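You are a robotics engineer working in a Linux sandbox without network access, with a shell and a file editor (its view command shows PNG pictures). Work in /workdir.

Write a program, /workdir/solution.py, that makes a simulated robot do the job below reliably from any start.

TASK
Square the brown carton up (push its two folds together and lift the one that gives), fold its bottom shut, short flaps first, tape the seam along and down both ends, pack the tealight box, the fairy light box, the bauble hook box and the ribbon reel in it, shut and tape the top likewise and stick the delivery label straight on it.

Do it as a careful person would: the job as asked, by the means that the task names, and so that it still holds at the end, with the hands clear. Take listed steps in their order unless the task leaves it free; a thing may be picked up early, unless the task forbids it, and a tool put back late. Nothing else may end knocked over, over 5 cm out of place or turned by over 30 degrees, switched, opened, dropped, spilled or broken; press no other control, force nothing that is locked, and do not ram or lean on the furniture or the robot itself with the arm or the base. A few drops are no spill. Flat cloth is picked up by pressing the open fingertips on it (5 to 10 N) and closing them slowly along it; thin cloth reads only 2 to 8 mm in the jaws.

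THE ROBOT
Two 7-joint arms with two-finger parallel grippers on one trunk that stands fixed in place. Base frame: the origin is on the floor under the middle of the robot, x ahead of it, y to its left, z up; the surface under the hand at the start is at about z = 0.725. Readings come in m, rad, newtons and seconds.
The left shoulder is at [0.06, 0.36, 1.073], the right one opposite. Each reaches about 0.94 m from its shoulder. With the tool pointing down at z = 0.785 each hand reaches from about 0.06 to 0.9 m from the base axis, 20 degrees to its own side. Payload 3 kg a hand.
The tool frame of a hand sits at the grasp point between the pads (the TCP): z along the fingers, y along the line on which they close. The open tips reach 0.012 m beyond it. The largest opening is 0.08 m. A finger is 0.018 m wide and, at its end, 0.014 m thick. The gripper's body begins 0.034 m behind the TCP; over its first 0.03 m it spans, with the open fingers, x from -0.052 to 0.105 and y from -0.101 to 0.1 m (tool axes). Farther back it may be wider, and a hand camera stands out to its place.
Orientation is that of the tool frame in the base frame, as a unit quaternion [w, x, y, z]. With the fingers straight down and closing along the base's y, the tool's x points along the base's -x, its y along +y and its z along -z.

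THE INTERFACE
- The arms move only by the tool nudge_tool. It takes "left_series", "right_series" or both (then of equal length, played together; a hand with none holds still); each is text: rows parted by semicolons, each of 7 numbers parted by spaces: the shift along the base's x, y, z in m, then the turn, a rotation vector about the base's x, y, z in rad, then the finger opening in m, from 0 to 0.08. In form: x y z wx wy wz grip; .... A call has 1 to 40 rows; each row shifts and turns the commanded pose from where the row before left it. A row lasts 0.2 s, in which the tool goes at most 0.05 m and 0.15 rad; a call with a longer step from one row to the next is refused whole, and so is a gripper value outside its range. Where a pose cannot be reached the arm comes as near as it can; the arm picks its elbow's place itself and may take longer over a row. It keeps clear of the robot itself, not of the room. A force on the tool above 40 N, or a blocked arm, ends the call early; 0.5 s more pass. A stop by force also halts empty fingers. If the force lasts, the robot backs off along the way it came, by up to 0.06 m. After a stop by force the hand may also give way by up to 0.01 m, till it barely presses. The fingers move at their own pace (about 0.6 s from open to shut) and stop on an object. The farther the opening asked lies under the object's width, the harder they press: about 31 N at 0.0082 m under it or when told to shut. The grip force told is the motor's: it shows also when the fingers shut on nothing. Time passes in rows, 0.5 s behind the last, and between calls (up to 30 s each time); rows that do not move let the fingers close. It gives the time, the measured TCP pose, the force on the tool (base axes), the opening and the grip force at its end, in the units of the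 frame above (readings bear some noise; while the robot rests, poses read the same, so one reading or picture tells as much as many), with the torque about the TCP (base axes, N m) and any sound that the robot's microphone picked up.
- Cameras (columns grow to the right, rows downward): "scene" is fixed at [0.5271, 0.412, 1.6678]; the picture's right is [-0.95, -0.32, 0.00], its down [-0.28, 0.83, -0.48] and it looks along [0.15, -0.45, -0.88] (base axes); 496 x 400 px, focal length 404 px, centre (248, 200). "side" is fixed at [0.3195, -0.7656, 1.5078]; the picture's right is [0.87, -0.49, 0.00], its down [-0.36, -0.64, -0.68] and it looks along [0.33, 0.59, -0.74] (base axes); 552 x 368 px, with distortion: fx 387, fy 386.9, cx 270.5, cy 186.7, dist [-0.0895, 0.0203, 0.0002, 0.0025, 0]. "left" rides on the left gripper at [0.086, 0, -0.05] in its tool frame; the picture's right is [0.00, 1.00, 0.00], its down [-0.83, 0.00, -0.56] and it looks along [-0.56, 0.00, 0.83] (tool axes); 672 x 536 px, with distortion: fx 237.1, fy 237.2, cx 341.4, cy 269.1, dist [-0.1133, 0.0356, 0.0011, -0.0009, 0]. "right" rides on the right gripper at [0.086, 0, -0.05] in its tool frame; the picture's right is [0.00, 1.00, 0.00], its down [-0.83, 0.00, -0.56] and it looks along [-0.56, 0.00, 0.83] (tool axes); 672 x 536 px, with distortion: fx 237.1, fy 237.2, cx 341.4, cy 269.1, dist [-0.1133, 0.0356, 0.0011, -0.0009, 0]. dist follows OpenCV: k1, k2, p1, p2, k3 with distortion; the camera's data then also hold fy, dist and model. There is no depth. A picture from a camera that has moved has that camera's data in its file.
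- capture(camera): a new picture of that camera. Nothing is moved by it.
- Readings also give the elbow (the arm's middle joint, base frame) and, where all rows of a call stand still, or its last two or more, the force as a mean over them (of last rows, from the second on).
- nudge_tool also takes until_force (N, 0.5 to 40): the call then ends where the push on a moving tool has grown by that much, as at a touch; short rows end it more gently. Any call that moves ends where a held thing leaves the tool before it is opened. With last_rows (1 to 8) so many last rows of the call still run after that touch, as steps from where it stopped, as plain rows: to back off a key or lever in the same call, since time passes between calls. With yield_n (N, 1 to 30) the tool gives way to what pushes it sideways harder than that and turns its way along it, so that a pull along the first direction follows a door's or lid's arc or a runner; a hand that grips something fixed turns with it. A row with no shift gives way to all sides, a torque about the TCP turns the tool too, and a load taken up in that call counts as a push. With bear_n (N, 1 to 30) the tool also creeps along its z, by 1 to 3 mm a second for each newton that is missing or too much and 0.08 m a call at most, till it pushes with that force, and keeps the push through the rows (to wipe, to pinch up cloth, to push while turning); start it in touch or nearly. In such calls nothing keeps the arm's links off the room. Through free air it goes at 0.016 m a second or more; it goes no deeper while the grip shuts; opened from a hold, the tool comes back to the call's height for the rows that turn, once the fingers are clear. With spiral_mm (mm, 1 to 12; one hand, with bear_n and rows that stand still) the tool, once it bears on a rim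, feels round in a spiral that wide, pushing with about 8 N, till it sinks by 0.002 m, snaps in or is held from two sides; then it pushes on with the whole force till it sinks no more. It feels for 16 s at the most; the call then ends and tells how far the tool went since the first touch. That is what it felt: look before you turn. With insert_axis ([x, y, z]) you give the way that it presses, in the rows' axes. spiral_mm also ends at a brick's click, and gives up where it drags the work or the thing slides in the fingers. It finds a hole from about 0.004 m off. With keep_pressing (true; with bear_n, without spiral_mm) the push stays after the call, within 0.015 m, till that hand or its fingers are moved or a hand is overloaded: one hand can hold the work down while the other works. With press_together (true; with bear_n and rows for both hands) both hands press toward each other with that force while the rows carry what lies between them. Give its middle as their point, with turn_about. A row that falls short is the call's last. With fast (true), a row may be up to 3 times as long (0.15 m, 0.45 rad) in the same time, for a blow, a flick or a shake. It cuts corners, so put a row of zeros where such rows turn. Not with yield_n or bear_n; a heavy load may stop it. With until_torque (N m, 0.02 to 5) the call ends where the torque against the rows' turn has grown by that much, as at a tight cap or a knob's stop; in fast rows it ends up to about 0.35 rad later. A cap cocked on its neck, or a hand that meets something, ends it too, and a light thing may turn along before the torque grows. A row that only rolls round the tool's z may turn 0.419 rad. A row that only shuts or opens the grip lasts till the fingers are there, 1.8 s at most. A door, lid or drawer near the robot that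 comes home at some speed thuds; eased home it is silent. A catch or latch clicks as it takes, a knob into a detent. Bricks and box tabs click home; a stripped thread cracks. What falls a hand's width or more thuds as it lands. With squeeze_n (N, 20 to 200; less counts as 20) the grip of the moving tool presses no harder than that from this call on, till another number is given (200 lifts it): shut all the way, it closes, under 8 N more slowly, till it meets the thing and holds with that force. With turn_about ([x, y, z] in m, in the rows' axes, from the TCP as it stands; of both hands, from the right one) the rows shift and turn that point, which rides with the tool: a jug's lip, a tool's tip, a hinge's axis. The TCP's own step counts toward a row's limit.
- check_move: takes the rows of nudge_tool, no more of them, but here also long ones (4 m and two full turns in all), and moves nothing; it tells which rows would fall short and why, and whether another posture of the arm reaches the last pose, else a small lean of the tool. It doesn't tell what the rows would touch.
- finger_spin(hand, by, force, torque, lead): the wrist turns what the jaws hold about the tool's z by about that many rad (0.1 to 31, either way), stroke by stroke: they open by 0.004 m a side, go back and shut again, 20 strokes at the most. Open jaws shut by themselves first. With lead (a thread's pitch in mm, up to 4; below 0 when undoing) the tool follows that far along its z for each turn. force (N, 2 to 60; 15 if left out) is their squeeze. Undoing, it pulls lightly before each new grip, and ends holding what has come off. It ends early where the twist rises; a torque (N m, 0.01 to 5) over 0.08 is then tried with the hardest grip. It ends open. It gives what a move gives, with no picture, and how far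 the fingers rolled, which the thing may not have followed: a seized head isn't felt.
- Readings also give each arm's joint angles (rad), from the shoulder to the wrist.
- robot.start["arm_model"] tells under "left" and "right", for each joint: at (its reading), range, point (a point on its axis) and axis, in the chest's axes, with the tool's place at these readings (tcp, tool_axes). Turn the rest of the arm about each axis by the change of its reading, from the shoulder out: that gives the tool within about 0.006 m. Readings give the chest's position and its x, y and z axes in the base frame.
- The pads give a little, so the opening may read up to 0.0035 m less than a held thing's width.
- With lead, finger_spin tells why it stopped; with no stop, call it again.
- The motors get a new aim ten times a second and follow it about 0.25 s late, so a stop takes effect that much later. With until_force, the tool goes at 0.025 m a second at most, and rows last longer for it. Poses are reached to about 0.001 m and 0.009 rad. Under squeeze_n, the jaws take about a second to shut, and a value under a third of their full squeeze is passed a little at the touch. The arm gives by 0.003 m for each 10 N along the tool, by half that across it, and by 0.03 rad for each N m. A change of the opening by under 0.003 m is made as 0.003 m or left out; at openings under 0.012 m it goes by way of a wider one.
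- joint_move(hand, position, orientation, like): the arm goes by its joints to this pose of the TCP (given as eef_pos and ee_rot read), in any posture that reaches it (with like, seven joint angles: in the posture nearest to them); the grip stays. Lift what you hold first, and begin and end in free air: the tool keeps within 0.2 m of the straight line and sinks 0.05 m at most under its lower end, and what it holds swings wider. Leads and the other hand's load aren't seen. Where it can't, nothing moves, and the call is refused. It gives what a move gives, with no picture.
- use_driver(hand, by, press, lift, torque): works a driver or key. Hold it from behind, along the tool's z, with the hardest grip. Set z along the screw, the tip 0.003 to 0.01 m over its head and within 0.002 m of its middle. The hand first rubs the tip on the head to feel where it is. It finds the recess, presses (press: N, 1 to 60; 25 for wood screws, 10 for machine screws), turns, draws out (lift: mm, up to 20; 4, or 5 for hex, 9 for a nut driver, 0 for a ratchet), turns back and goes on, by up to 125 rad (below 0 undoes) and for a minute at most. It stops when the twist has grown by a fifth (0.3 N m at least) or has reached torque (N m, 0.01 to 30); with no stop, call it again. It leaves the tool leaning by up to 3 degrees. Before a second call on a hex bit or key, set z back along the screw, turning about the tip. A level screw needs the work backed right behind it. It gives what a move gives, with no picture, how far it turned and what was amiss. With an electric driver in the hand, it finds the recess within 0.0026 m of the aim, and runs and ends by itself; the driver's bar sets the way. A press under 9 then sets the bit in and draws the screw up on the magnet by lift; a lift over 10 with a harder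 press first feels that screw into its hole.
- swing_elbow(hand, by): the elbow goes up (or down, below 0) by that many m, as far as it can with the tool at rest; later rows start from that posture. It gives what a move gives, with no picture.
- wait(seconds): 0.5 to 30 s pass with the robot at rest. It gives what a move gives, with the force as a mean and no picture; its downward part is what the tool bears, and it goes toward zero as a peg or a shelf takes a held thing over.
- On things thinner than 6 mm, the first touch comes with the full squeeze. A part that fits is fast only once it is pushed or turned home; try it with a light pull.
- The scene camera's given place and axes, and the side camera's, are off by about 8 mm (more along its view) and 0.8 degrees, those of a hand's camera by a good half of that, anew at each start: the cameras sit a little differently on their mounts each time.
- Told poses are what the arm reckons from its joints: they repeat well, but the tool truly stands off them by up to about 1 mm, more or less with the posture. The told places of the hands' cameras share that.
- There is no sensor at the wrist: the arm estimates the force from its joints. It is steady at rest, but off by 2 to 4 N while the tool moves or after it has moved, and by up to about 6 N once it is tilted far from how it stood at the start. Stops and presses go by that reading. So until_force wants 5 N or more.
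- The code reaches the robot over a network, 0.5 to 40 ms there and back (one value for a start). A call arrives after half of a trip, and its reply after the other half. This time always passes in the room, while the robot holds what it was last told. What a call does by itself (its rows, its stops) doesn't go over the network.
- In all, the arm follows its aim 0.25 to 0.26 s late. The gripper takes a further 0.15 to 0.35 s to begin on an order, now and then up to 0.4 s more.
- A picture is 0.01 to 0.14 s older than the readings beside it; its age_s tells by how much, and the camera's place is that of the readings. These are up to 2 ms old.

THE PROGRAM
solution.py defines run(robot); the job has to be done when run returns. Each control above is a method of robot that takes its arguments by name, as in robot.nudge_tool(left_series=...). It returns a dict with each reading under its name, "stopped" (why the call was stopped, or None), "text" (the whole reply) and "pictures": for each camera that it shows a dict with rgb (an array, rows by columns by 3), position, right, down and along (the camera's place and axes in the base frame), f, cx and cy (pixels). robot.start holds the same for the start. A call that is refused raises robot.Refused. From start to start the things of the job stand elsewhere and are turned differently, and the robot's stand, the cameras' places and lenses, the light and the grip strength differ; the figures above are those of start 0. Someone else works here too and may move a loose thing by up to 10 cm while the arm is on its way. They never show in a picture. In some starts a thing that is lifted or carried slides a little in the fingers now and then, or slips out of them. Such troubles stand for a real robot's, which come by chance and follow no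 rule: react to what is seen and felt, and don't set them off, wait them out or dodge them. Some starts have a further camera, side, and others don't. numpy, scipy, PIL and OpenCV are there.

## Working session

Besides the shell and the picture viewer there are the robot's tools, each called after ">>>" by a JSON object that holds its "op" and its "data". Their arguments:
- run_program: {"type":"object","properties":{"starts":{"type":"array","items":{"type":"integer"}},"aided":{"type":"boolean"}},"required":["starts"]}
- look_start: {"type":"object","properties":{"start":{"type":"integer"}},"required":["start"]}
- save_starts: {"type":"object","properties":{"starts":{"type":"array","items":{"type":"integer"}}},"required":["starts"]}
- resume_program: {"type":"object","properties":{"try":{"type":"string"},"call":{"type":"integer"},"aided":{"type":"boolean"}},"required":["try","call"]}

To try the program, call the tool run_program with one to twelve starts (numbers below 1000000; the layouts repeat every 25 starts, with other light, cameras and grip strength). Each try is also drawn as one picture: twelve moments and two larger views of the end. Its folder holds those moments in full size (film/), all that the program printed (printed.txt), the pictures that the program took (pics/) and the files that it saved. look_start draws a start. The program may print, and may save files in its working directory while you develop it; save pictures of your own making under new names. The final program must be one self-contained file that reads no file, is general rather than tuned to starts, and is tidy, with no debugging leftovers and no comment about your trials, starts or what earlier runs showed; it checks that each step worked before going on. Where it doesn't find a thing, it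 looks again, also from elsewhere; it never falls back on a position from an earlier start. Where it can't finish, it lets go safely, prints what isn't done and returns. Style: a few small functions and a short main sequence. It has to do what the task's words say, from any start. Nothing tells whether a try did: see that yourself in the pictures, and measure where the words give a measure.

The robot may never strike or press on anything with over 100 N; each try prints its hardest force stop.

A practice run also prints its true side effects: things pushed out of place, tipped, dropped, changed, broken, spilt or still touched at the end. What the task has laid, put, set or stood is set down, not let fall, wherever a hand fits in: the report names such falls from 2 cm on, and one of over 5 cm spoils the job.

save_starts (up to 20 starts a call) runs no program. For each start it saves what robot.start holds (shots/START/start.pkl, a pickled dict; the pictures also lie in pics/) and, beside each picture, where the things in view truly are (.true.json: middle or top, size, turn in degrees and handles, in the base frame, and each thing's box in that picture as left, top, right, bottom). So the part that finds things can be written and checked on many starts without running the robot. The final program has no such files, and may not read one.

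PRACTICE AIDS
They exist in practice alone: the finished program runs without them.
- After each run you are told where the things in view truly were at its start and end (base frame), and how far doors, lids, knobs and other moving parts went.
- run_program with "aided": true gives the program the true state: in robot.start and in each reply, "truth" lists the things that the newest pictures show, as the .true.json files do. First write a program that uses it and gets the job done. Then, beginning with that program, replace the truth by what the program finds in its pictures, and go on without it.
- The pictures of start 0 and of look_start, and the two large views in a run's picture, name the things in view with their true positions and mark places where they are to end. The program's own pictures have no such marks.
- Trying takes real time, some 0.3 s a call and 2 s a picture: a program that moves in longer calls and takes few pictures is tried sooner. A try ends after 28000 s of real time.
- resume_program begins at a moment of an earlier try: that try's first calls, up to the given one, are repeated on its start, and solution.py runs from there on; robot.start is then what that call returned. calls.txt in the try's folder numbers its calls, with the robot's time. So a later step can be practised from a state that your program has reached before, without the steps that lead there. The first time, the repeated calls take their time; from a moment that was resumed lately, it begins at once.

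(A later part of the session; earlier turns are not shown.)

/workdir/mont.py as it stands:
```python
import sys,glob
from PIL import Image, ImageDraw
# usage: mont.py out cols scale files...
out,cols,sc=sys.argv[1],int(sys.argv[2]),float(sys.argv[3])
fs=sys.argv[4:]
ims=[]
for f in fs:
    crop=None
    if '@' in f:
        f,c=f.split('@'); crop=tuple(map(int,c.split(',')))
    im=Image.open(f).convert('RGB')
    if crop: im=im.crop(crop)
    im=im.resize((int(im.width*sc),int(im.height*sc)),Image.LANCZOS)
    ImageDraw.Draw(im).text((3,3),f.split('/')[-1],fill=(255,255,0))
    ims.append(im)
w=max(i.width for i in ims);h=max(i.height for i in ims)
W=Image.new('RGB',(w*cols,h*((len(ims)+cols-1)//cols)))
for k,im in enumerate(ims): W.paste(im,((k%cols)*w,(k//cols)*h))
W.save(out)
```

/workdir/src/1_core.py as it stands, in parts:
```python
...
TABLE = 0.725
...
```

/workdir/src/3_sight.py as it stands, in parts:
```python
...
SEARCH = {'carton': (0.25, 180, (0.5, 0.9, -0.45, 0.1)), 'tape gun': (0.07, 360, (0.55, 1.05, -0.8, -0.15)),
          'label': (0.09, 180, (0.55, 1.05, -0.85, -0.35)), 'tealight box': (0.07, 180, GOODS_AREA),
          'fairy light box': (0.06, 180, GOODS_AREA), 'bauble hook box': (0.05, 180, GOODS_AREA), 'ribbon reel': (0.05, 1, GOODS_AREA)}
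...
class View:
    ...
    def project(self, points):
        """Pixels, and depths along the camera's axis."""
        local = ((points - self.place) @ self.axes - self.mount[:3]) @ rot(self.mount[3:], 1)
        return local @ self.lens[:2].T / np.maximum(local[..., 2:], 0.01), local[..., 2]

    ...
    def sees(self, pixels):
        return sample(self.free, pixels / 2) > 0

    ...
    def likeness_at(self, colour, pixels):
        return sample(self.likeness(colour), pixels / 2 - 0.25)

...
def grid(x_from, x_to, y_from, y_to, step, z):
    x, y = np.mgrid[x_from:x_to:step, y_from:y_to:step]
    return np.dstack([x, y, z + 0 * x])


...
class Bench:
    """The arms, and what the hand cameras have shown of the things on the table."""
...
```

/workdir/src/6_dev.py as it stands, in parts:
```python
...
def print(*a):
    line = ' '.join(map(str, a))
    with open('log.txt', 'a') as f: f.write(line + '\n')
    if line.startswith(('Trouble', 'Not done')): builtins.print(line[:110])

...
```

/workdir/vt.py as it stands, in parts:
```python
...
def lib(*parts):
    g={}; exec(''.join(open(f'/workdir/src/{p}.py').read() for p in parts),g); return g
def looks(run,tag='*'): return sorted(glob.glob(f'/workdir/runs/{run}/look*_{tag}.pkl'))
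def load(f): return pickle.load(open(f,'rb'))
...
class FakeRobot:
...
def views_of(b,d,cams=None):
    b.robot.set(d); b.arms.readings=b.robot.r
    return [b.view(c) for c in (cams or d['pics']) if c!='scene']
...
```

```bash
cd /workdir; sed -n 381,746p src/4_steps.py
```

```text
    arms.move(spot, right=[shifted(GUN_GRASP, 0.01 * Z)], step=0.03)
    arms.move(spot, right=[GUN_GRASP], step=0.004)
    if bench.home is None:
        bench.home = spot
    arms.hold('right', 'tape gun', GUN_GRASP, 200)
    arms.shift('right', 0.02 * Z, step=0.01)
    print('   gun', arms.width('right'), arms.readings['right_finger_force']) #D
    require(0.018 < arms.width('right') < 0.026, 'the tape gun is not well in the hand')
    arms.shift('right', 0.18 * Z, step=0.03)


def put_gun_back(bench):
    arms = bench.arms
    if arms.goal['right'].R[2, 2] > -0.8:
        arms.shift('right', (rim(bench) + 0.26 - arms.goal['right'].p[2]) * Z, turn=6)
        arms.move(WORK, right=[with_gun((-0.03, -0.3, rim(bench) + 0.03), 0)], turn=6)
    arms.move(bench.home, right=[shifted(GUN_GRASP, 0.22 * Z), shifted(GUN_GRASP, 0.03 * Z)], turn=6)
    arms.move(bench.home, right=[shifted(GUN_GRASP, 0.0005 * Z)], step=0.005)
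    print('   gun back', arms.width('right'), arms.force('right'), arms.heard); arms.heard = '' #D
    arms.let_go('right', 0.05)
    arms.shift('right', 0.15 * Z)
    bench.spot['tape gun'] = bench.home
    bench.look('tape gun', 'right')


def tidy_gun(bench):
    """Make sure that the gun lies where it was taken from."""
    if bench.home is not None:
        require('tape gun' in bench.spot, 'the tape gun is not found')
        if apart(bench.spot['tape gun'], bench.home) > 0.03:
            take_gun(bench)
            put_gun_back(bench)
        require(apart(bench.spot['tape gun'], bench.home) <= 0.03, 'the tape gun is not in its place')
        bench.home = None


def run_tape(bench):
    """Up the far wall, along the seam and down the near wall, while the left hand holds the flaps shut."""
    arms = bench.arms
    top, end = rim(bench) + CARD / 2, LENGTH / 2 + CARD
    R = aim(0, 12, 180)

    def press(angle):
        radius = np.interp(angle, (35, 90), (0.058, 0.05))
        half = WIDTH / 2 - radius * sin(angle) + CARD / 2 * cos(angle)
        return tip((-0.058, 0, rim(bench) + radius * cos(angle) + CARD / 2 * sin(angle)), R, min(0.08, 2 * half))

    def roll(step, *path):
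        arms.move(spot, right=[with_gun((x, 0, top + z), tilt) for x, z, tilt in path], step=step)
        print('   roll', np.round(path[-1], 3), arms.force('right'), arms.readings['right_moment'][1], arms.width('right'), arms.heard); arms.heard = '' #D

    arms.move(bench.spot['carton'], right=[with_gun((end + 0.02, -0.26, top + 0.05), 10)], turn=6)
    arms.settle('right')
    spot = approach(bench, 'carton', left=shifted(press(35), 0.07 * Z))
    arms.move(spot, left=[press(35)])
    arms.move(spot, left=[press(angle) for angle in range(40, 91, 5)], step=0.006)
    arms.shift('left', -0.01 * Z, step=0.003)
    print('   pressed', arms.force('left')) #D
    arms.move(spot, right=[with_gun((end + 0.035, y, top + z), 10) for y, z in ((-0.12, 0.045), (0, 0.025), (0, -0.047))])
    roll(0.004, (end + 0.016, -0.047, 10), (end + 0.003, -0.043, 10), (end - 0.004, 0, 10))
    roll(0.004, (end - 0.005, 0.012, 10), (end - 0.012, 0.016, 6), (end - 0.04, 0.008, -4))
    steady = tip((0.02, 0.054, top - 0.006), from_side(1, 25), 0.07)
    arms.move(spot, left=[shifted(press(90), 0.05 * Z), tip((-0.05, 0.22, top + 0.09), R), shifted(steady, vec(0, 0.15, 0.08)),
                          shifted(steady, 0.06 * Z), shifted(steady, 0.018 * Z)])
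    arms.move(spot, left=[steady], step=0.004)
    print('   steady', arms.force('left')) #D
    roll(0.008, (0, 0.0075, -6), (0.008 - end, 0.0075, -6))
    roll(0.004, (-end, 0.012, -6), (-end - 0.006, 0.013, -30), (-end - 0.013, 0.007, -62), (-end - 0.013, 0.001, -62))
    roll(0.004, (-end - 0.003, -0.002, -62), (-end + 0.001, -0.033, -62))
    roll(0.005, (-end - 0.005, -0.042, -42), (-end - 0.009, -0.044, -30))
    roll(0.005, (-end - 0.05, -0.044, -30))
    roll(0.008, (-end - 0.06, 0.02, -20))
    arms.move(spot, left=[shifted(steady, 0.1 * Z)])
    expect_flaps(bench, slice(1, 5), 90)
    park(bench, 'left')


def is_taped(bench):
    """Whether the flaps lie shut and the tape is seen all along the seam and on both end walls."""
    if bench.form[LONG].min() < 75:
        return False
    spot, top, end = inspect_carton(bench), rim(bench) + CARD / 2, LENGTH / 2 + CARD
    sides = [bench.view(hand) for hand in SIDE]
    bench.arms.travel(spot, top + 0.12, left=tip((-0.2, 0, top + 0.05), aim(0)), right=tip((0.17, 0, top + 0.05), aim(180, 12, 180)))
    near, far = [bench.view(hand) for hand in SIDE]
    inspect_carton(bench)
    stretches = [([*sides, near, far], (-0.1, 0, top), (0.1, 0, top)),
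                 ([near], (-end, 0, top - 0.012), (-end, 0, top - 0.034)), ([far], (end, 0, top - 0.012), (end, 0, top - 0.034))]
    shares = [np.any([view.shows_tape(at(spot, np.linspace(first, last, 20)), rot(Z, spot[2]) @ Y) for view in views], axis=0).mean()
              for views, first, last in stretches]
    print('   taped', np.round(shares, 2), [int(v.shows_tape(at(spot, np.linspace((x, 0, top - 0.0105), (x, 0, top - 0.0795), 70)), rot(Z, spot[2]) @ Y).sum()) + 10 for v, x in ((near, -end), (far, end))]) #D
    return min(shares) > 0.85


def tape(bench):
    if not is_taped(bench):
        shut_flaps(bench)
        take_gun(bench)
        run_tape(bench)
        put_gun_back(bench)
        require(is_taped(bench), 'the tape does not cover the seam and both ends')
    tidy_gun(bench)


# ---------------------------------------------------------------- goods

# Where each good goes: how far from its middle it is held and with what lean it is picked up;
# then the fingertips in the carton, the lean about the jaws' line and the lean along the carton.
Slot = namedtuple('Slot', 'offset pick_lean point lean tilt')
SLOTS = {'tealight box': Slot(0.03, 8, (0.024, -0.026, TABLE + 0.055), 22, 16),
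         'fairy light box': Slot(0.025, 3, (-0.027, -0.024, TABLE + 0.056), 22, -16),
         'bauble hook box': Slot(0.008, 3, (0.002, 0.025, TABLE + 0.062), 3, 0),
         'ribbon reel': Slot(0, 20, (0.002, -0.037, TABLE + 0.066), 20, 0)}
Grasp = namedtuple('Grasp', 'hand pose width')


def grasp_on(name, hand, turn, lean, tilt=0, skew=0, offset=0, depth=0.011):
    """A pinch on the top of a good, in its own frame; a positive lean raises the hand camera."""
    length, width, height = GOODS[name]
    width = length if turn % 180 == 90 else width
    R = rot(Z, turn + skew) @ rot(X, tilt) @ aim(0, lean)
    point = rot(Z, turn) @ vec(-offset, 0, TABLE + height - depth)
    return Grasp(hand, tip(point, R, min(0.08, width + 0.026 + abs(skew) / 2000)), width)


def turns_for(name, quarters):
    length, width, _ = GOODS[name]
    return range(0, 360, 20 if length == width else 90 if quarters and length < 0.07 else 180)


def packing_grasps(name):
    return [grasp_on(name, 'left', turn, SLOTS[name].pick_lean, offset=SLOTS[name].offset) for turn in turns_for(name, False)]


def carrying_grasps(name):
    """All kinds of grasp, the plainest first."""
    length, width, height = GOODS[name]
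    slants = [(0, 0)] if length == width else [(0, 0), (0, 15), (0, -15), (12, 0), (-12, 0), *itertools.product((12, -12), (15, -15))]
    return [grasp_on(name, hand, turn, lean, tilt, skew, depth=min(height / 2, height - 0.016))
            for hand in SIDE for tilt, skew in slants for lean in (0, -12, -22, -28, 15, 25, 35, 45, 55)
            for turn in turns_for(name, True) if skew == 0 or turn % 180 == 0]


def feasible(grasps, spot, others):
    """Those of the grasps on a good at the spot that are within reach and have room, with that room."""
    for grasp in grasps:
        hand, pose = grasp.hand, placed(spot, grasp.pose)
        twist = swing_and_twist(hand, pose.R)[3] * SIDE[hand]
        if np.linalg.norm(wrist(hand, pose)[1]) < 0.8 and -215 < twist < 95:
            room = min(hand_gap(hand, shifted(pose, lift * Z), others) for lift in (0, 0.04, 0.08))
            if room > 0.002:
                yield grasp, min(room, 0.012)


def backdrop(name, spot):
    """Points on whatever may stand behind the goods."""
    back = max(0.9, at(spot, np.concatenate(good_shape(name)[0]))[:, 0].max()) + 0.02
    return cloud([slab(vec(back, spot[1] - 0.2, TABLE), 0.4 * Y, vec(0.1, 0, 0.25), 0.001 * X)], 0.02)


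def packing_scene(bench, name):
    """Points on what will stand round the good when its turn comes."""
    others = bench.points('carton', name, *list(GOODS)[:list(GOODS).index(name)])
    return np.concatenate([others, at(WORK, cloud(carton_shape(UPRIGHT, SPLAYED)))])


def choose_grasp(bench, name, grasps):
    """The roomiest of the grasps that the arm reaches, if any."""
    spot = bench.spot[name]
    options = feasible(grasps, spot, np.concatenate([bench.points(name), backdrop(name, spot)]))
    for grasp, _ in sorted(options, key=lambda option: -option[1])[:40]:
        if bench.arms.reaches(grasp.hand, bench.arms.route(grasp.hand, placed(spot, grasp.pose), 0.98)):
            return grasp
    return None


def pick(bench, name, grasp):
    arms, hand = bench.arms, grasp.hand
    spot = approach(bench, name, 0.98, **{hand: shifted(grasp.pose, 0.1 * Z)})
    arms.move(spot, **{hand: [shifted(grasp.pose, 0.03 * Z), grasp.pose]}, step=0.025)
    require(bench.stays(name, hand), f'the {name} has been moved')
    arms.hold(hand, name, grasp.pose, 25)
    arms.shift(hand, 0.05 * Z, step=0.025)
    print('   picked', name, arms.width(hand), grasp.width) #D
    require(-0.006 < arms.width(hand) - grasp.width < 0.012, f'the {name} is not in the hand')


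def set_down(bench, hand, spot):
    arms, (name, grasp) = bench.arms, bench.arms.held[hand]
    arms.travel(spot, max(TABLE + 0.12, arms.goal[hand].p[2]), **{hand: shifted(grasp, 0.012 * Z)})
    arms.shift(hand, -0.02 * Z, until_force=6, step=0.004)
    arms.let_go(hand, grasp.grip)
    arms.shift(hand, 0.12 * Z)
    bench.spot[name] = spot


def free_spot(bench, name, grasp, limit):
    """A spot left of the limit that the carrying hand reaches and from which the good can be packed, if any."""
    others, later, here = bench.points(name), packing_scene(bench, name), bench.spot[name]
    outline = np.concatenate(good_shape(name)[0])
    box = [(outline.min(axis=0), outline.max(axis=0) + Z)]
    spots = [vec(x, y, here[2] + turn) for x in np.arange(0.6, 0.81, 0.02) for turn in range(-100, 101, 20)
             for y in np.arange(0.08, 0.35 if grasp.hand == 'left' else 0.19, 0.02)]
    spots = [spot for spot in spots if (at(spot, outline).min(axis=0) > (0.57, limit, 0)).all()]
    for spot in sorted(spots, key=lambda spot: 0.3 * apart(spot, here) - min(spot[1], 0.25) + max(spot[0], 0.72)):
        if gap(seen_from(spot, others), box) > 0.02 and all(any(room > 0.005 for _, room in feasible(grasps, spot, scene))
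                                                            for grasps, scene in (([grasp], others), (packing_grasps(name), later))):
            stops = ((here, 0.22), (here, 0.1), (spot, 0.1), (spot, 0), (spot, 0.32))
            if bench.arms.reaches(grasp.hand, [shifted(placed(place, grasp.pose), lift * Z) for place, lift in stops]):
                return spot
    return None


def move_aside(bench, name, limit):
    """Carry a good to a better spot; returns whether there is a way to."""
    park(bench, *SIDE)
    grasp = choose_grasp(bench, name, carrying_grasps(name))
    goal = grasp and free_spot(bench, name, grasp, limit)
    print('   bring', name, grasp and (grasp.hand, swing_and_twist(grasp.hand, placed(bench.spot[name], grasp.pose).R).round()), goal) #D
    if goal is None:
        return False
    pick(bench, name, grasp)
    set_down(bench, grasp.hand, goal)
    bench.look(name, grasp.hand)
    park(bench, grasp.hand)
    return True


def fetch_goods(bench):
    """While the carton lies flat, fetch the goods that the packing hand could not take later."""
    for name in [name for name in GOODS if name in bench.spot]:
        spot = bench.spot[name]
        if not any(feasible(packing_grasps(name), spot, np.concatenate([packing_scene(bench, name), backdrop(name, spot)]))):
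            move_aside(bench, name, bench.spot['carton'][1] + FOLD + 0.05)


def over_slot(name, lift):
    slot = SLOTS[name]
    return tip(slot.point + lift * Z, rot(Y, -slot.tilt) @ aim(90, slot.lean, 90), 0.08)


def put_in(bench, name):
    arms = bench.arms
    park(bench, 'right')
    grasp = choose_grasp(bench, name, packing_grasps(name))
    if not grasp and move_aside(bench, name, 0.05):
        grasp = choose_grasp(bench, name, packing_grasps(name))
    require(grasp, f'the {name} cannot be gripped')
    pick(bench, name, grasp)
    spot = approach(bench, 'carton', 0.98, left=over_slot(name, 0.17))
    arms.move(spot, left=[over_slot(name, 0.025)], step=0.03)
    arms.move(spot, left=[over_slot(name, 0)], step=0.005, until_force=9)
    print('   in', arms.force('left'), arms.goal['left'].p[2] - over_slot(name, 0).p[2], arms.width('left')) #D
    arms.let_go('left', grasp.width + 0.014)
    del bench.spot[name]
    arms.shift('left', 0.035 * Z, step=0.015)
    arms.move(spot, left=[over_slot(name, 0.17)._replace(grip=None)])


def is_packed(bench, name):
    """Whether the good is seen in the carton, on its floor or on other goods."""
    x, y, _ = approach(bench, 'carton', 0.98, left=over_slot(name, 0.17))
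    views, inside = [bench.view('left')], (x - 0.1, x + 0.1, y - 0.07, y + 0.07)
    return max(bench.sight(name, views, None, bench.form, inside, raised).quality for raised in (0.007, 0.043)) > 1.15


def pack(bench, name):
    if name in bench.spot:
        put_in(bench, name)
    require(is_packed(bench, name), f'the {name} is not seen in the carton')
    bench.stowed.add(name)


# ---------------------------------------------------------------- label

LABEL_PLACE = vec(-0.02, 0.03, 0)        # on the top's left half, its long side along the seam


def flat_hand(point, slope, grip=None):
    """Fingers one above the other, pointing along x and down by the slope."""
    return tip(point, aim(90, 90 - slope, 180), grip)


def peel_label(bench):
    """Pinch the end that juts out from the feeder and lift the label off."""
    arms = bench.arms
    end = vec(-LABEL[0] / 2, 0, FEEDER)
    spot = approach(bench, 'label', right=flat_hand(end + (-0.04, 0, 0.11), 55, 0.03))
    for slope in range(33, 58, 5):
        way = [flat_hand(end + offset, slope) for offset in ((-0.022, 0, 0), (0.012, 0, 0), (0.019, 0, 0.007), (-0.002, 0, 0.08))]
        if arms.reaches('right', [placed(spot, pose) for pose in way]):
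            break
    print('   slope', slope, spot) #D
    arms.move(spot, right=way[:1])
    arms.move(spot, right=way[1:3], step=0.008)
    arms.hold('right', 'label', way[2], 200)
    arms.move(spot, right=way[3:], step=0.005)
    arms.move(spot, right=[flat_hand(end + (-0.03, 0, 0.16), 45)], step=0.02)
    left_behind = bench.sight('label', [bench.view('right')], spot, bench.form)
    if left_behind.quality > CLEAR and apart(left_behind.spot, spot) < 0.01:
        arms.let_go('right', 0.03)
        raise Trouble('the label has stayed on the feeder')
    del bench.spot['label']


def lay_label(bench):
    """Lay the label down from its far end; the left hand pins that while the right lets go."""
    arms = bench.arms
    top, strip = rim(bench) + CARD / 2, LABEL[0] / 3
    far = LABEL_PLACE + vec(LABEL[0] / 2, 0, top)

    def lay(share):
        slopes = vec(52 * (1 - share) ** 2, 46 * (1 - share), 35 + 15 * share)
        back = vec(strip, strip, 0.02) @ np.c_[-cos(slopes), 0 * slopes, sin(slopes)]
        return flat_hand(far + back, slopes[2])

    pin = tip(far + (-0.012, 0.022, 0.002), aim(90, 70, 90), 0)
    spot = approach(bench, 'carton', left=shifted(pin, vec(0, 0.12, 0.05)))
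    arms.travel(spot, top + 0.15, right=flat_hand((0.1, -0.2, top + 0.14), 50))
    arms.move(spot, right=[shifted(lay(0), 0.06 * Z)])
    arms.move(spot, right=[lay(0)], step=0.02)
    bench.stowed.add('label')
    del arms.held['right']
    arms.move(spot, right=[lay(share) for share in np.linspace(0.125, 1, 8)], step=0.004)
    arms.move(spot, left=[shifted(pin, 0.025 * Z)], step=0.03)
    arms.move(spot, left=[pin], step=0.004)
    print('   pinned', arms.force('left')) #D
    arms.let_go('right', 0.008)
    arms.move(spot, right=[shifted(lay(1), vec(-0.03, 0, 0.018)), shifted(lay(1), vec(-0.07, 0, 0.065))], step=0.005)
    arms.move(spot, left=[shifted(pin, 0.03 * Z), shifted(pin, vec(0, 0.15, 0.08))])
    park(bench, *SIDE)


def label_on_top(bench):
    """The spot at which the label is seen on the carton's top."""
    spot = inspect_carton(bench)
    views, top = [bench.view(hand) for hand in SIDE], (spot[0] - 0.11, spot[0] + 0.11, spot[1] - 0.08, spot[1] + 0.08)
    seen = bench.sight('label', views, vec(*at(spot, LABEL_PLACE)[:2], spot[2]), bench.form, top, rim(bench) + CARD / 2 - FEEDER)
    require(seen.quality > 0.85, 'the label is not seen on the carton')
    return seen.spot


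def rub_label(bench, spot):
    arms, top = bench.arms, rim(bench) + CARD / 2
    dabs = [tip((x, 0, top), aim(0), 0.035) for x in np.linspace(LABEL[0] / 3, -LABEL[0] / 3, 3)]
    park(bench, 'left')
    arms.travel(spot, top + 0.1, right=shifted(dabs[0], 0.03 * Z))
    for dab in dabs:
        arms.move(spot, right=[shifted(dab, z * Z) for z in (0.03, 0.008)], step=0.02)
        arms.move(spot, right=[shifted(dab, -0.004 * Z)] * 2, step=0.004)
        print('   dab', arms.force('right')) #D
        arms.shift('right', 0.034 * Z)


def stick_label(bench):
    if 'label' not in bench.stowed:
        if 'right' not in bench.arms.held:
            peel_label(bench)
        lay_label(bench)
    rub_label(bench, label_on_top(bench))
    skew = wrap(label_on_top(bench)[2] - bench.spot['carton'][2], 90)
    print('   label skew', skew) #D
    require(abs(skew) < 10, 'the label is not straight')
    park(bench, *SIDE)
```

```bash
cd /workdir; cat src/5_main.py src/6_dev.py; cat vt.py; cat dry.py; cat ed.py; cat lk.py
```

```text
# ---------------------------------------------------------------- the job

TRIES = 5
JOB = [('find the things', survey),
       ('square the carton up', square_up),
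       ('stand it bottom up', stand, BOTTOM_UP),
       ('fold the bottom shut', shut_flaps),
       ('tape the bottom', tape),
       ('stand the carton upright', stand, UPRIGHT),
       ('open the top', open_flaps),
       *[(f'pack the {name}', pack, name) for name in GOODS],
       ('fold the top shut', shut_flaps),
       ('tape the top', tape),
       ('stick the label on', stick_label)]


def back_off(arms, hand):
    """Take the hand off whatever it touches and raise it."""
    pose = arms.goal[hand]
    if hand not in arms.held:
        arms.let_go(hand, max(pose.grip, 0.01))
        arms.shift(hand, -0.04 * pose.R[:, 2], step=0.02)
    arms.shift(hand, max(0, 1.06 - arms.goal[hand].p[2]) * Z, step=0.03)


def withdraw(bench):
    """Back the hands off, put down a good or the gun that they still hold, and park them."""
    arms = bench.arms
    arms.wait(1)
    arms.settle(*SIDE)
    arms.held = {hand: held for hand, held in arms.held.items() if held[0] == 'label' or arms.width(hand) > 0.012}
    for hand in SIDE:
        if arms.goal[hand].p[2] < 1.06:
            with suppress(Trouble):
                back_off(arms, hand)
    for hand, (name, _) in list(arms.held.items()):
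        park(bench, *SIDE.keys() - {hand})
        if name in GOODS:
            set_down(bench, hand, bench.spot[name])
        elif name == 'tape gun':
            put_gun_back(bench)
    park(bench, *SIDE)


def attempt(bench, step, *arguments):
    """Do a step, starting it afresh from a new survey after any trouble. Returns whether it got done."""
    for count in range(TRIES):
        try:
            if count:
                withdraw(bench)
                survey(bench)
            for hand in SIDE:
                if bench.arms.tangled(hand):
                    park(bench, hand)
            step(bench, *arguments)
            return True
        except (Trouble, bench.robot.Refused) as trouble:
            print(f'Trouble: {trouble}')
            print('  ', [f'{t.name}:{t.lineno}' for t in __import__('traceback').extract_tb(trouble.__traceback__)], bench.arms.readings['time']) #D
    return False


def run(robot):
    bench = Bench(robot)
    for index, (title, step, *arguments) in enumerate(JOB):
        if not attempt(bench, step, *arguments):
            with suppress(Trouble, robot.Refused):
                withdraw(bench)
            print('Not done:', '; '.join(title for title, *_ in JOB[index:]))
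            return
        print('Done:', title)




import base64, pickle, traceback, builtins
RESUME = None
STOP = None
class Counting:
    def __init__(s, robot): s.robot, s.n, s.start, s.Refused, s.bench, s.k = robot, 0, robot.start, robot.Refused, None, 0
    def __getattr__(s, k):
        def f(**a):
            s.n += 1; r = getattr(s.robot, k)(**a)
            if k == 'capture':
                b = s.bench; s.k += 1; tag = '_'.join([f.name for f in traceback.extract_stack() if f.filename == __file__ and f.name not in ('f', 'view', 'look', 'run', 'attempt', '<listcomp>')][-2:])
                pickle.dump({'pics': {a['camera']: dict(r['pictures'][a['camera']])}, 'truth': {t['name']: t for t in r.get('truth') or []}, 'tag': tag, 'call': s.n, 'state': state(b),
                             'readings': {k: v for k, v in b.arms.readings.items() if k.startswith(('left_', 'right_'))}}, open(f'look{s.k:03d}_{tag}.pkl', 'wb'))
            return r
        return f

def state(b):
    d = {n: v for n, v in b.__dict__.items() if n not in ('robot', 'arms')}
    d['held'] = {h: (n, tuple(g)) for h, (n, g) in b.arms.held.items()}; return d

def print(*a):
    line = ' '.join(map(str, a))
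    with open('log.txt', 'a') as f: f.write(line + '\n')
    if line.startswith(('Trouble', 'Not done')): builtins.print(line[:110])

def run(robot):
    np.set_printoptions(suppress=True, linewidth=200)
    robot = Counting(robot); first = 0
    if RESUME and 'left_eef_pos' not in robot.start: robot.start = robot.wait(seconds=0.5)
    bench = robot.bench = Bench(robot)
    if RESUME:
        sts = [pickle.loads(base64.b64decode(r)) for r in RESUME]
        st = min(sts, key=lambda st: sum(np.linalg.norm(st['goal'][h][0] - robot.start[h + '_eef_pos']) for h in SIDE) + abs(st['time'] - robot.start['time']))
        bench.arms.held = {h: (n, Pose(*g)) for h, (n, g) in st.pop('held').items()}; first = st.pop('index'); robot.n += st.pop('calls'); st.pop('time')
        bench.arms.goal = {h: Pose(*g) for h, g in st.pop('goal').items()}; bench.__dict__.update(st); bench.arms.settle(*SIDE)
    for k, (title, f, *a) in list(enumerate(JOB))[first:STOP]:
        pickle.dump(dict(state(bench), index=k, calls=robot.n, time=bench.arms.readings['time'], goal={h: tuple(g) for h, g in bench.arms.goal.items()}), open(f'stage{k:02d}.pkl', 'wb'))
        print(f'== {k} {title} call {robot.n} t={bench.arms.readings["time"]}')
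        if not attempt(bench, f, *a):
            with suppress(Trouble, robot.Refused): withdraw(bench)
            print('Not done', title); return
    print(f'== end call {robot.n} t={bench.arms.readings["time"]}')
"""vision test helpers"""
import pickle,glob,numpy as np,cv2,sys,time
np.set_printoptions(suppress=True,linewidth=200,precision=4)
def lib(*parts):
    g={}; exec(''.join(open(f'/workdir/src/{p}.py').read() for p in parts),g); return g
def looks(run,tag='*'): return sorted(glob.glob(f'/workdir/runs/{run}/look*_{tag}.pkl'))
def load(f): return pickle.load(open(f,'rb'))
RUNS=[d.split('/')[-1] for d in sorted(glob.glob('/workdir/runs/0[45]*')) if len(glob.glob(d+'/look*survey.pkl'))>=4]
def true_spot(name,T,stance=None):
    """exact-ish spot from truth (None if not listed)"""
    if name!='carton':
        t=T.get({'tape gun':'red tape gun','label':'delivery label'}.get(name,name))
        if not t: return None
        s=np.array([*t['centre'][:2],t['yaw']+(90 if name=='label' else 0)]); a=np.radians(s[2])
        if name=='tape gun': s[:2]+=(.0344*np.cos(a)-.0084*np.sin(a),.0344*np.sin(a)+.0084*np.cos(a))
        return s
    b,f=T.get('brown carton back wall'),T.get('brown carton')
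    if stance is None:
        if not b: return None
        yaw=f['yaw']+90 if f else np.degrees(np.arctan2(-b['axis'][1],-b['axis'][0])); a=np.radians(yaw)
        return np.array([b['centre'][0]-.075*np.sin(a),b['centre'][1]+.075*np.cos(a),yaw])
    if not(b and f): return None
    c=(np.array(f['centre'])+b['centre'])/2; d=np.array(f['centre'])-b['centre']
    yaw=(np.degrees(np.arctan2(d[1],d[0]))+45)%90-45
    if stance in(1,3): yaw=(f['yaw']+45)%90-45
    return np.array([c[0],c[1],yaw])
class FakeRobot:
    def __init__(s,d): s.set(d); s.start=s.r
    def set(s,d):
        s.d=d; s.r=dict(d.get('readings') or {})
    def capture(s,camera): return {'pictures':{camera:s.d['pics'][camera]}}
def views_of(b,d,cams=None):
    b.robot.set(d); b.arms.readings=b.robot.r
    return [b.view(c) for c in (cams or d['pics']) if c!='scene']
def draw(view,shapes,col=(0,255,0),im=None,free=True):
    if im is None:
        im=np.ascontiguousarray(view.rgb[...,::-1].clip(0,255).astype(np.uint8))
        if free:
            m=cv2.resize(view.free,None,fx=2,fy=2,interpolation=cv2.INTER_NEAREST)==0; im[m]=im[m]//2+np.array([60,0,60],np.uint8)
    for shape in shapes:
        for p in view.outline(shape)[2]: cv2.circle(im,tuple((p*8).round().astype(int)),8,col,-1,cv2.LINE_AA,3)
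    return im
def tile(ims,cols,out,scale=1):
    ims=[cv2.resize(i,None,fx=scale,fy=scale,interpolation=cv2.INTER_AREA) for i in ims]
    while len(ims)%cols: ims.append(0*ims[0])
    cv2.imwrite(out,np.vstack([np.hstack(ims[k:k+cols]) for k in range(0,len(ims),cols)]))
"""dry.py start... : plays solution.py kinematically with the true start layout"""
import sys, json, glob, pickle, os, numpy as np, importlib.util, traceback
from kin import *
sp=importlib.util.spec_from_file_location('sol','/workdir/solution.py'); m=importlib.util.module_from_spec(sp); sp.loader.exec_module(m)
def segd(a,b,c,d):
    t=np.linspace(0,1,7)[:,None]; P=a+t*(b-a); Q=c+t*(d-c)
    return np.linalg.norm(P[:,None]-Q[None],axis=2).min()
HP=None
def hand_pts():
    global HP
    if HP is None: HP=m.cloud([m.block(*zip(lo,hi)) for lo,hi in m.HAND],0.02)
    return HP
def where():
    return '/'.join(f'{f.name}:{f.lineno}' for f in traceback.extract_stack() if f.filename.endswith('solution.py') and f.name not in('move','shift','stage','run','grip','travel','attempt'))
class Fake:
    class Refused(Exception): pass
    def __init__(s,n):
        S=pickle.load(open(f'/workdir/shots/{n}/start.pkl','rb'))
        s.q={h:np.array(S[h+'_joint angles']) for h in ARM}; s.cmd={h:ARM[h].fk(s.q[h]) for h in ARM}; s.g={h:0.08 for h in ARM}; s.n=0; s.t=0; s.start=s.read(); s.bench=None; s.width=None
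    def read(s,text=''):
        o={'stopped':None,'text':text,'truth':[], 'time':round(s.t)}
        for h in ARM:
            p,R=s.cmd[h]; x,y,z,w=Rot.from_matrix(R).as_quat()
            o.update({h+'_eef_pos':list(p),h+'_ee_rot':[w,x,y,z],h+'_ft_force':[0,8*m.SIDE[h],0],h+'_moment':[0,0,0],h+'_width':s.g[h],h+'_finger_force':0,h+'_joint angles':list(s.q[h])})
        return o
    def rows(s,k): return {h:[np.array(r.split(),float) for r in k[h+'_series'].split(';')] for h in ARM if h+'_series' in k}
    def nudge_tool(s,**k):
        s.n+=1; rows=s.rows(k); worst={}; near=(9,); low=(9,); hit=(9,)
        n=len(next(iter(rows.values()))); s.t+=n*.2+.5
        assert n<=40
        b=s.bench; others={nm:m.at(sp,m.cloud(b.shape(nm),0.02)) for nm,sp in b.spot.items() if nm!='carton' and nm not in [x for x,_ in b.arms.held.values()]} if b else {}
        for i in range(n):
            for h in rows:
                v=rows[h][i]; assert np.linalg.norm(v[:3])<=.05 and np.linalg.norm(v[3:6])<=.15,(v,where())
                p,R=s.cmd[h]; p=p+v[:3]*(0.4 if 'until_force' in k else 1); R=Rot.from_rotvec(v[3:6]).as_matrix()@R; s.cmd[h]=(p,R); s.g[h]=v[6]
                s.q[h],e=ARM[h].ik(p,R,s.q[h])
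                if e>worst.get(h,(0.001,))[0]: worst[h]=(e,p.round(3),s.q[h].round(2))
            if i%3==0 or i==n-1:
                J={h:ARM[h].fk(s.q[h],True)[2] for h in ARM}
                W={h:hand_pts()@s.cmd[h][1].T+s.cmd[h][0] for h in ARM}
                d=m.gap((W['left']-s.cmd['right'][0])@s.cmd['right'][1],m.HAND)
                L={h:[J[h][3],J[h][5],J[h][6],s.cmd[h][0]-0.13*s.cmd[h][1][:,2]] for h in ARM}
                d2=min(segd(a,b_,c,e_) for a,b_ in zip(L['left'],L['left'][1:]) for c,e_ in zip(L['right'],L['right'][1:]))-0.13
                near=min(near,(round(min(d,d2),3),round(d,3),round(d2,3)))
                for h in rows:
                    low=min(low,(round(W[h][:,2].min()-.725,3),h))
                    for nm,P in others.items(): hit=min(hit,(round(m.gap((P-s.cmd[h][0])@s.cmd[h][1],m.HAND),3),h,nm))
        for h,w in worst.items(): print(f'!! {where()} {h} short {w[0]:.3f} at',*w[1:])
        if near[0]<0.03: print('!! arms near',near,where())
        if low[0]<0.012: print('!! low',low,where())
        if hit[0]<0.008: print('!! hit',hit,where())
        return s.read()
    def check_move(s,**k):
        for h,rows in s.rows(k).items():
            p,R=s.cmd[h]; way=[]
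            for v in rows: p=p+v[:3]; R=Rot.from_rotvec(v[3:6]).as_matrix()@R; way.append((p,R))
            q,w=follow(h,way,s.q[h].copy(),False)
            if w>0.001: return {'text':'short'}
        return {'text':'every row is in reach'}
    def joint_move(s,hand,position,orientation,like):
        s.cmd[hand]=(np.array(position),Rot.from_quat(orientation[1:]+orientation[:1]).as_matrix()); s.q[hand],e=ARM[hand].ik(*s.cmd[hand],np.array(like,float)); return s.read()
    def wait(s,seconds): s.t+=seconds; return s.read()
def layout(n):
    T={}
    for f in glob.glob(f'/workdir/shots/{n}/pics/*.true.json'):
        for t in json.load(open(f))['things']: T[t['name']]=t
    return T
GUNS={1:{'centre':[.758,-.41],'yaw':9},7:{'centre':[.769,-.429],'yaw':-4},18:{'centre':[.725,-.483],'yaw':5}}
os.makedirs('/tmp/fk',exist_ok=True); os.chdir('/tmp/fk')
W=[0]
class FV:
    def shows_tape(s,p,a): return np.ones(len(p),bool)
def go(n,quiet):
    f=Fake(n); T=layout(n); V=m.vec
    def survey(b):
        f.bench=b
        c=T['brown carton']; yaw=c['yaw']+90
        b.spot['carton']=V(*(np.array(c['centre'])+m.rot(Z,yaw)@V(0,-.075,0))[:2],yaw)
        for nm in m.GOODS: b.spot[nm]=V(*T[nm]['centre'][:2],T[nm]['yaw'])
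        g=T.get('red tape gun',{'centre':[.74,max(-.48,c['centre'][1]-.39)],'yaw':5}); g=GUNS.get(n%25,g); b.spot['tape gun']=V(*g['centre'][:2],g['yaw']); b.spot['tape gun'][:2]=m.at(b.spot['tape gun'],V(.0344,.0084,0))[:2]
        l=T['delivery label']; b.spot['label']=V(*l['centre'][:2],l['yaw']+90)
    def look(b,name,*h,**k): return b.spot[name]
    m.survey=survey; m.JOB[0]=('survey',survey); m.Bench.look=look; m.Bench.stays=lambda *a:True; m.Bench.view=lambda *a:FV()
    m.Bench.sight=lambda b,name,views,spot,form,area=None,raised=0: m.Sighting(2 if area else 0,spot,form)
    m.TRIES=1
    m.Arms.width=lambda a,h: 0.022 if a.held.get(h,('',))[0]=='tape gun' else W[0]
    pk=m.pick0=getattr(m,'pick0',m.pick)
    def pick(b,name,g):
        W[0]=g.width; pk(b,name,g)
    m.pick=pick
    m.print=(lambda *a,**k: print(*a) if str(a[0]).startswith(('   bring','Trouble','Not','   slope')) else None)
    try: m.run(f)
    except m.Trouble as e: print('TROUBLE',e)
    print('start',n,'done',f.n,'calls',round(f.t),'s')
if __name__=='__main__':
    for n in sys.argv[1:]: go(int(n),len(sys.argv)>2)
def edit(path, *pairs):
    s = open('/workdir/src/' + path).read()
    for old, new in zip(pairs[::2], pairs[1::2]):
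        assert s.count(old) == 1, (path, s.count(old), old)
        s = s.replace(old, new)
    open('/workdir/src/' + path, 'w').write(s)
"""lk.py out cols scale run:idx[:cam][@crop]... montage of look pickles"""
import sys,glob,pickle,cv2,os,subprocess
fs=[]
for a in sys.argv[4:]:
    crop=''
    if '@' in a: a,crop=a.split('@'); crop='@'+crop
    r,i,*c=a.split(':'); L=sorted(glob.glob(f'runs/{r.replace("_","_start")}{"" if "_" in r else "*"}/look*.pkl')); f=L[int(i)] if i.startswith('-') else [x for x in L if f'look{int(i):03d}' in x][0]
    d=pickle.load(open(f,'rb'))
    for cam in c or d['pics']:
        o=f'/tmp/{r}_{os.path.basename(f)[4:-4]}_{cam}.png'; cv2.imwrite(o,d['pics'][cam]['rgb'][...,::-1]); fs.append(o+crop)
subprocess.run(['python3','mont.py',*sys.argv[1:4],*fs])
```

```bash
cd /workdir; ls runs/056_start105/ | head -30; head -30 runs/056_start105/log.txt; python3 lk.py /tmp/a.png 4 0.5 056_105:1 056_105:2 056_105:3 056_105:4 056_105:5 056_105:6 056_105:7 056_105:8; nproc; free -g
```

```text
calls.txt
film
film.png
log.txt
look001_survey.pkl
look002_survey.pkl
look003_survey.pkl
look004_survey.pkl
look005_survey.pkl
look006_survey.pkl
look007_survey.pkl
look008_survey.pkl
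look009_survey.pkl
look010_survey.pkl
look011_survey.pkl
look012_survey.pkl
look013_survey.pkl
look014_survey.pkl
look015_survey.pkl
look016_survey.pkl
look017_survey.pkl
look018_survey.pkl
look019_survey.pkl
look020_survey.pkl
look021_survey.pkl
look022_survey.pkl
look023_survey.pkl
look024_survey.pkl
look025_survey.pkl
look026_survey.pkl
== 0 find the things call 0 t=0.0
   sight carton 8 0 True [0. 0. 0. 0. 0.]
   sight tape gun 8 1.39 [ 0.8051 -0.3942 10.4861] 
   sight label 8 1.2 [ 0.7198 -0.6095  8.6211] 
   sight tealight box 8 1.48 [ 0.9091  0.2737 -5.5966] 
   sight fairy light box 8 1.38 [ 0.6712  0.2162 37.7238] 
   sight ribbon reel 8 1.29 [ 0.8092  0.3596 -0.5   ] 
   sight carton 8 0 True [0. 0. 0. 0. 0.]
   sight tape gun 8 1.77 [ 0.8046 -0.3945 10.3722] 
   sight label 8 1.83 [ 0.7204 -0.6078  6.9076] 
   sight tealight box 8 1.82 [ 0.9107  0.2765 -5.0603] 
   sight fairy light box 8 1.67 [ 0.6704  0.2158 38.296 ] 
   sight ribbon reel 8 1.39 [ 0.8073  0.3607 -0.5   ] 
   sight bauble hook box 8 1.87 [  0.8809   0.097  -90.2541] 
   sight carton 14 0 True [0. 0. 0. 0. 0.]
   sight carton 14 0 True [15.  0.  0.  0.  0.]
   sight carton 14 0 True [0. 0. 0. 0. 0.]
The carton is not to be seen on the table.
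Trouble: the carton is not found
   ['attempt:1507', 'survey:768', 'require:33'] 29.6
   sight carton 8 0 True [0. 0. 0. 0. 0.]
   sight carton 8 0 True [15.  0.  0.  0.  0.]
   sight carton 8 0 True [0. 0. 0. 0. 0.]
   sight tape gun 8 1.76 [ 0.8049 -0.395  10.1224] 
   sight label 8 1.83 [ 0.7204 -0.6075  6.7621] 
   sight tealight box 8 1.79 [ 0.9104  0.2764 -5.0466] 
   sight fairy light box 8 1.64 [ 0.6704  0.2152 38.0019] 
   sight ribbon reel 8 1.36 [ 0.8078  0.3603 -0.5   ] 
   sight bauble hook box 8 1.87 [  0.8808   0.0965 -90.5828] 
   sight carton 14 0 True [0. 0. 0. 0. 0.]
2
               total        used        free      shared  buff/cache   available
Mem:               3           0           3           0           0           3
Swap:              0           0           0
```

View /tmp/a.png

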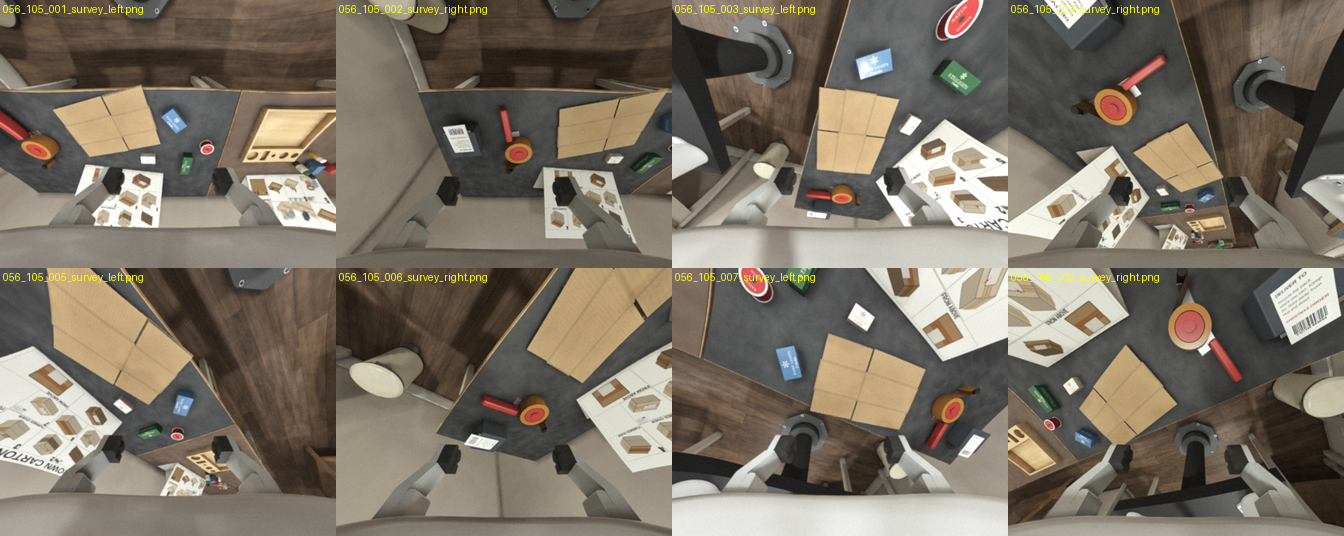

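```bash
cd /workdir; cat > t105.py <<'E'
from vt import *
g=lib('1_core','2_shapes','3_sight'); globals().update({k:v for k,v in g.items() if not k.startswith('__')})
for run in sys.argv[1:]:
    L=[load(f) for f in looks(run,'survey')[:8]]
    r=FakeRobot(L[0]); b=Bench(r)
    views=[v for d in L for v in views_of(b,d)]
    print(run,b.grey)
    places=grid(*SEARCH['carton'][2],0.005,TABLE+.01)
    seen,colours=0.5,0
    for view in views:
        pixels,depth=view.project(places); shown=view.sees(pixels)&(depth>.03)
        seen,colours=seen+shown,colours+shown*view.likeness_at('card',pixels)
    size=.25
    inner,outer=(cv2.GaussianBlur(colours/seen,(0,0),size*s/.005) for s in(.3,.8))
    print((colours/seen).max(),inner.max(),outer.max(),(inner-1.6*outer).max())
E
python3 t105.py 056_start105 056_start103 056_start107 056_start115 056_start124 056_start139
```

```text
056_start105 {'left': array([89.4193, 89.9599, 89.487 ], dtype=float32), 'right': array([71.6527, 72.3565, 69.4289], dtype=float32)}
0.9411764705882353 0.8611851232781395 0.5999714209953234 0.018466290781306904
056_start103 {'left': array([72.0885, 70.9955, 70.9615], dtype=float32), 'right': array([77.4142, 77.2254, 78.4693], dtype=float32)}
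0.9411764705882353 0.8564604430785421 0.5825509855271722 0.02352458943463387
056_start107 {'left': array([85.448 , 83.3101, 81.8018], dtype=float32), 'right': array([86.9247, 84.6396, 81.7462], dtype=float32)}
0.9411764705882353 0.8477867925750983 0.5294408510918787 0.05499851944730583
056_start115 {'left': array([79.8866, 75.3049, 72.8677], dtype=float32), 'right': array([79.167 , 77.4188, 75.7745], dtype=float32)}
0.9411764705882353 0.853292429937194 0.5192769999135877 0.05376708150081355
056_start124 {'left': array([66.1024, 64.9714, 63.7466], dtype=float32), 'right': array([70.745 , 69.8116, 68.5186], dtype=float32)}
0.9411764705882353 0.8566777322388616 0.5107191132954578 0.07606280747243932
056_start139 {'left': array([81.4999, 76.3952, 72.0457], dtype=float32), 'right': array([70.315 , 70.8298, 67.3112], dtype=float32)}
0.9411764705882353 0.8469120546960859 0.5955692002527191 0.06558399597676712
```

```bash
cd /workdir; ls runs | tail -42 | tr '\n' ' '; du -sh runs; df -h /workdir | tail -1; ls *.py; ls dev
```

```text
048_start0 048_start1 048_start18 048_start3 048_start5 048_start7 049_start0 049_start1 049_start18 049_start3 049_start5 049_start7 050_start10 050_start12 050_start13 050_start17 050_start19 050_start2 050_start21 050_start22 050_start23 050_start4 050_start6 050_start8 051_start2 052_start19 053_start2 054_start2 055_start101 055_start109 055_start111 055_start114 056_start103 056_start105 056_start107 056_start115 056_start116 056_start120 056_start124 056_start126 056_start134 056_start139 6.5G	runs
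/dev/vda        252G  8.3G   73G  11% /
dry.py
ed.py
fake.py
geo.py
kin.py
lk.py
mont.py
solution.py
t105.py
tab.py
vt.py
base.py
e1.py
e2.py
e_flaps.py
e_label1.py
e_label2.py
e_square.py
e_tape1.py
e_tape2.py
gs.py
```

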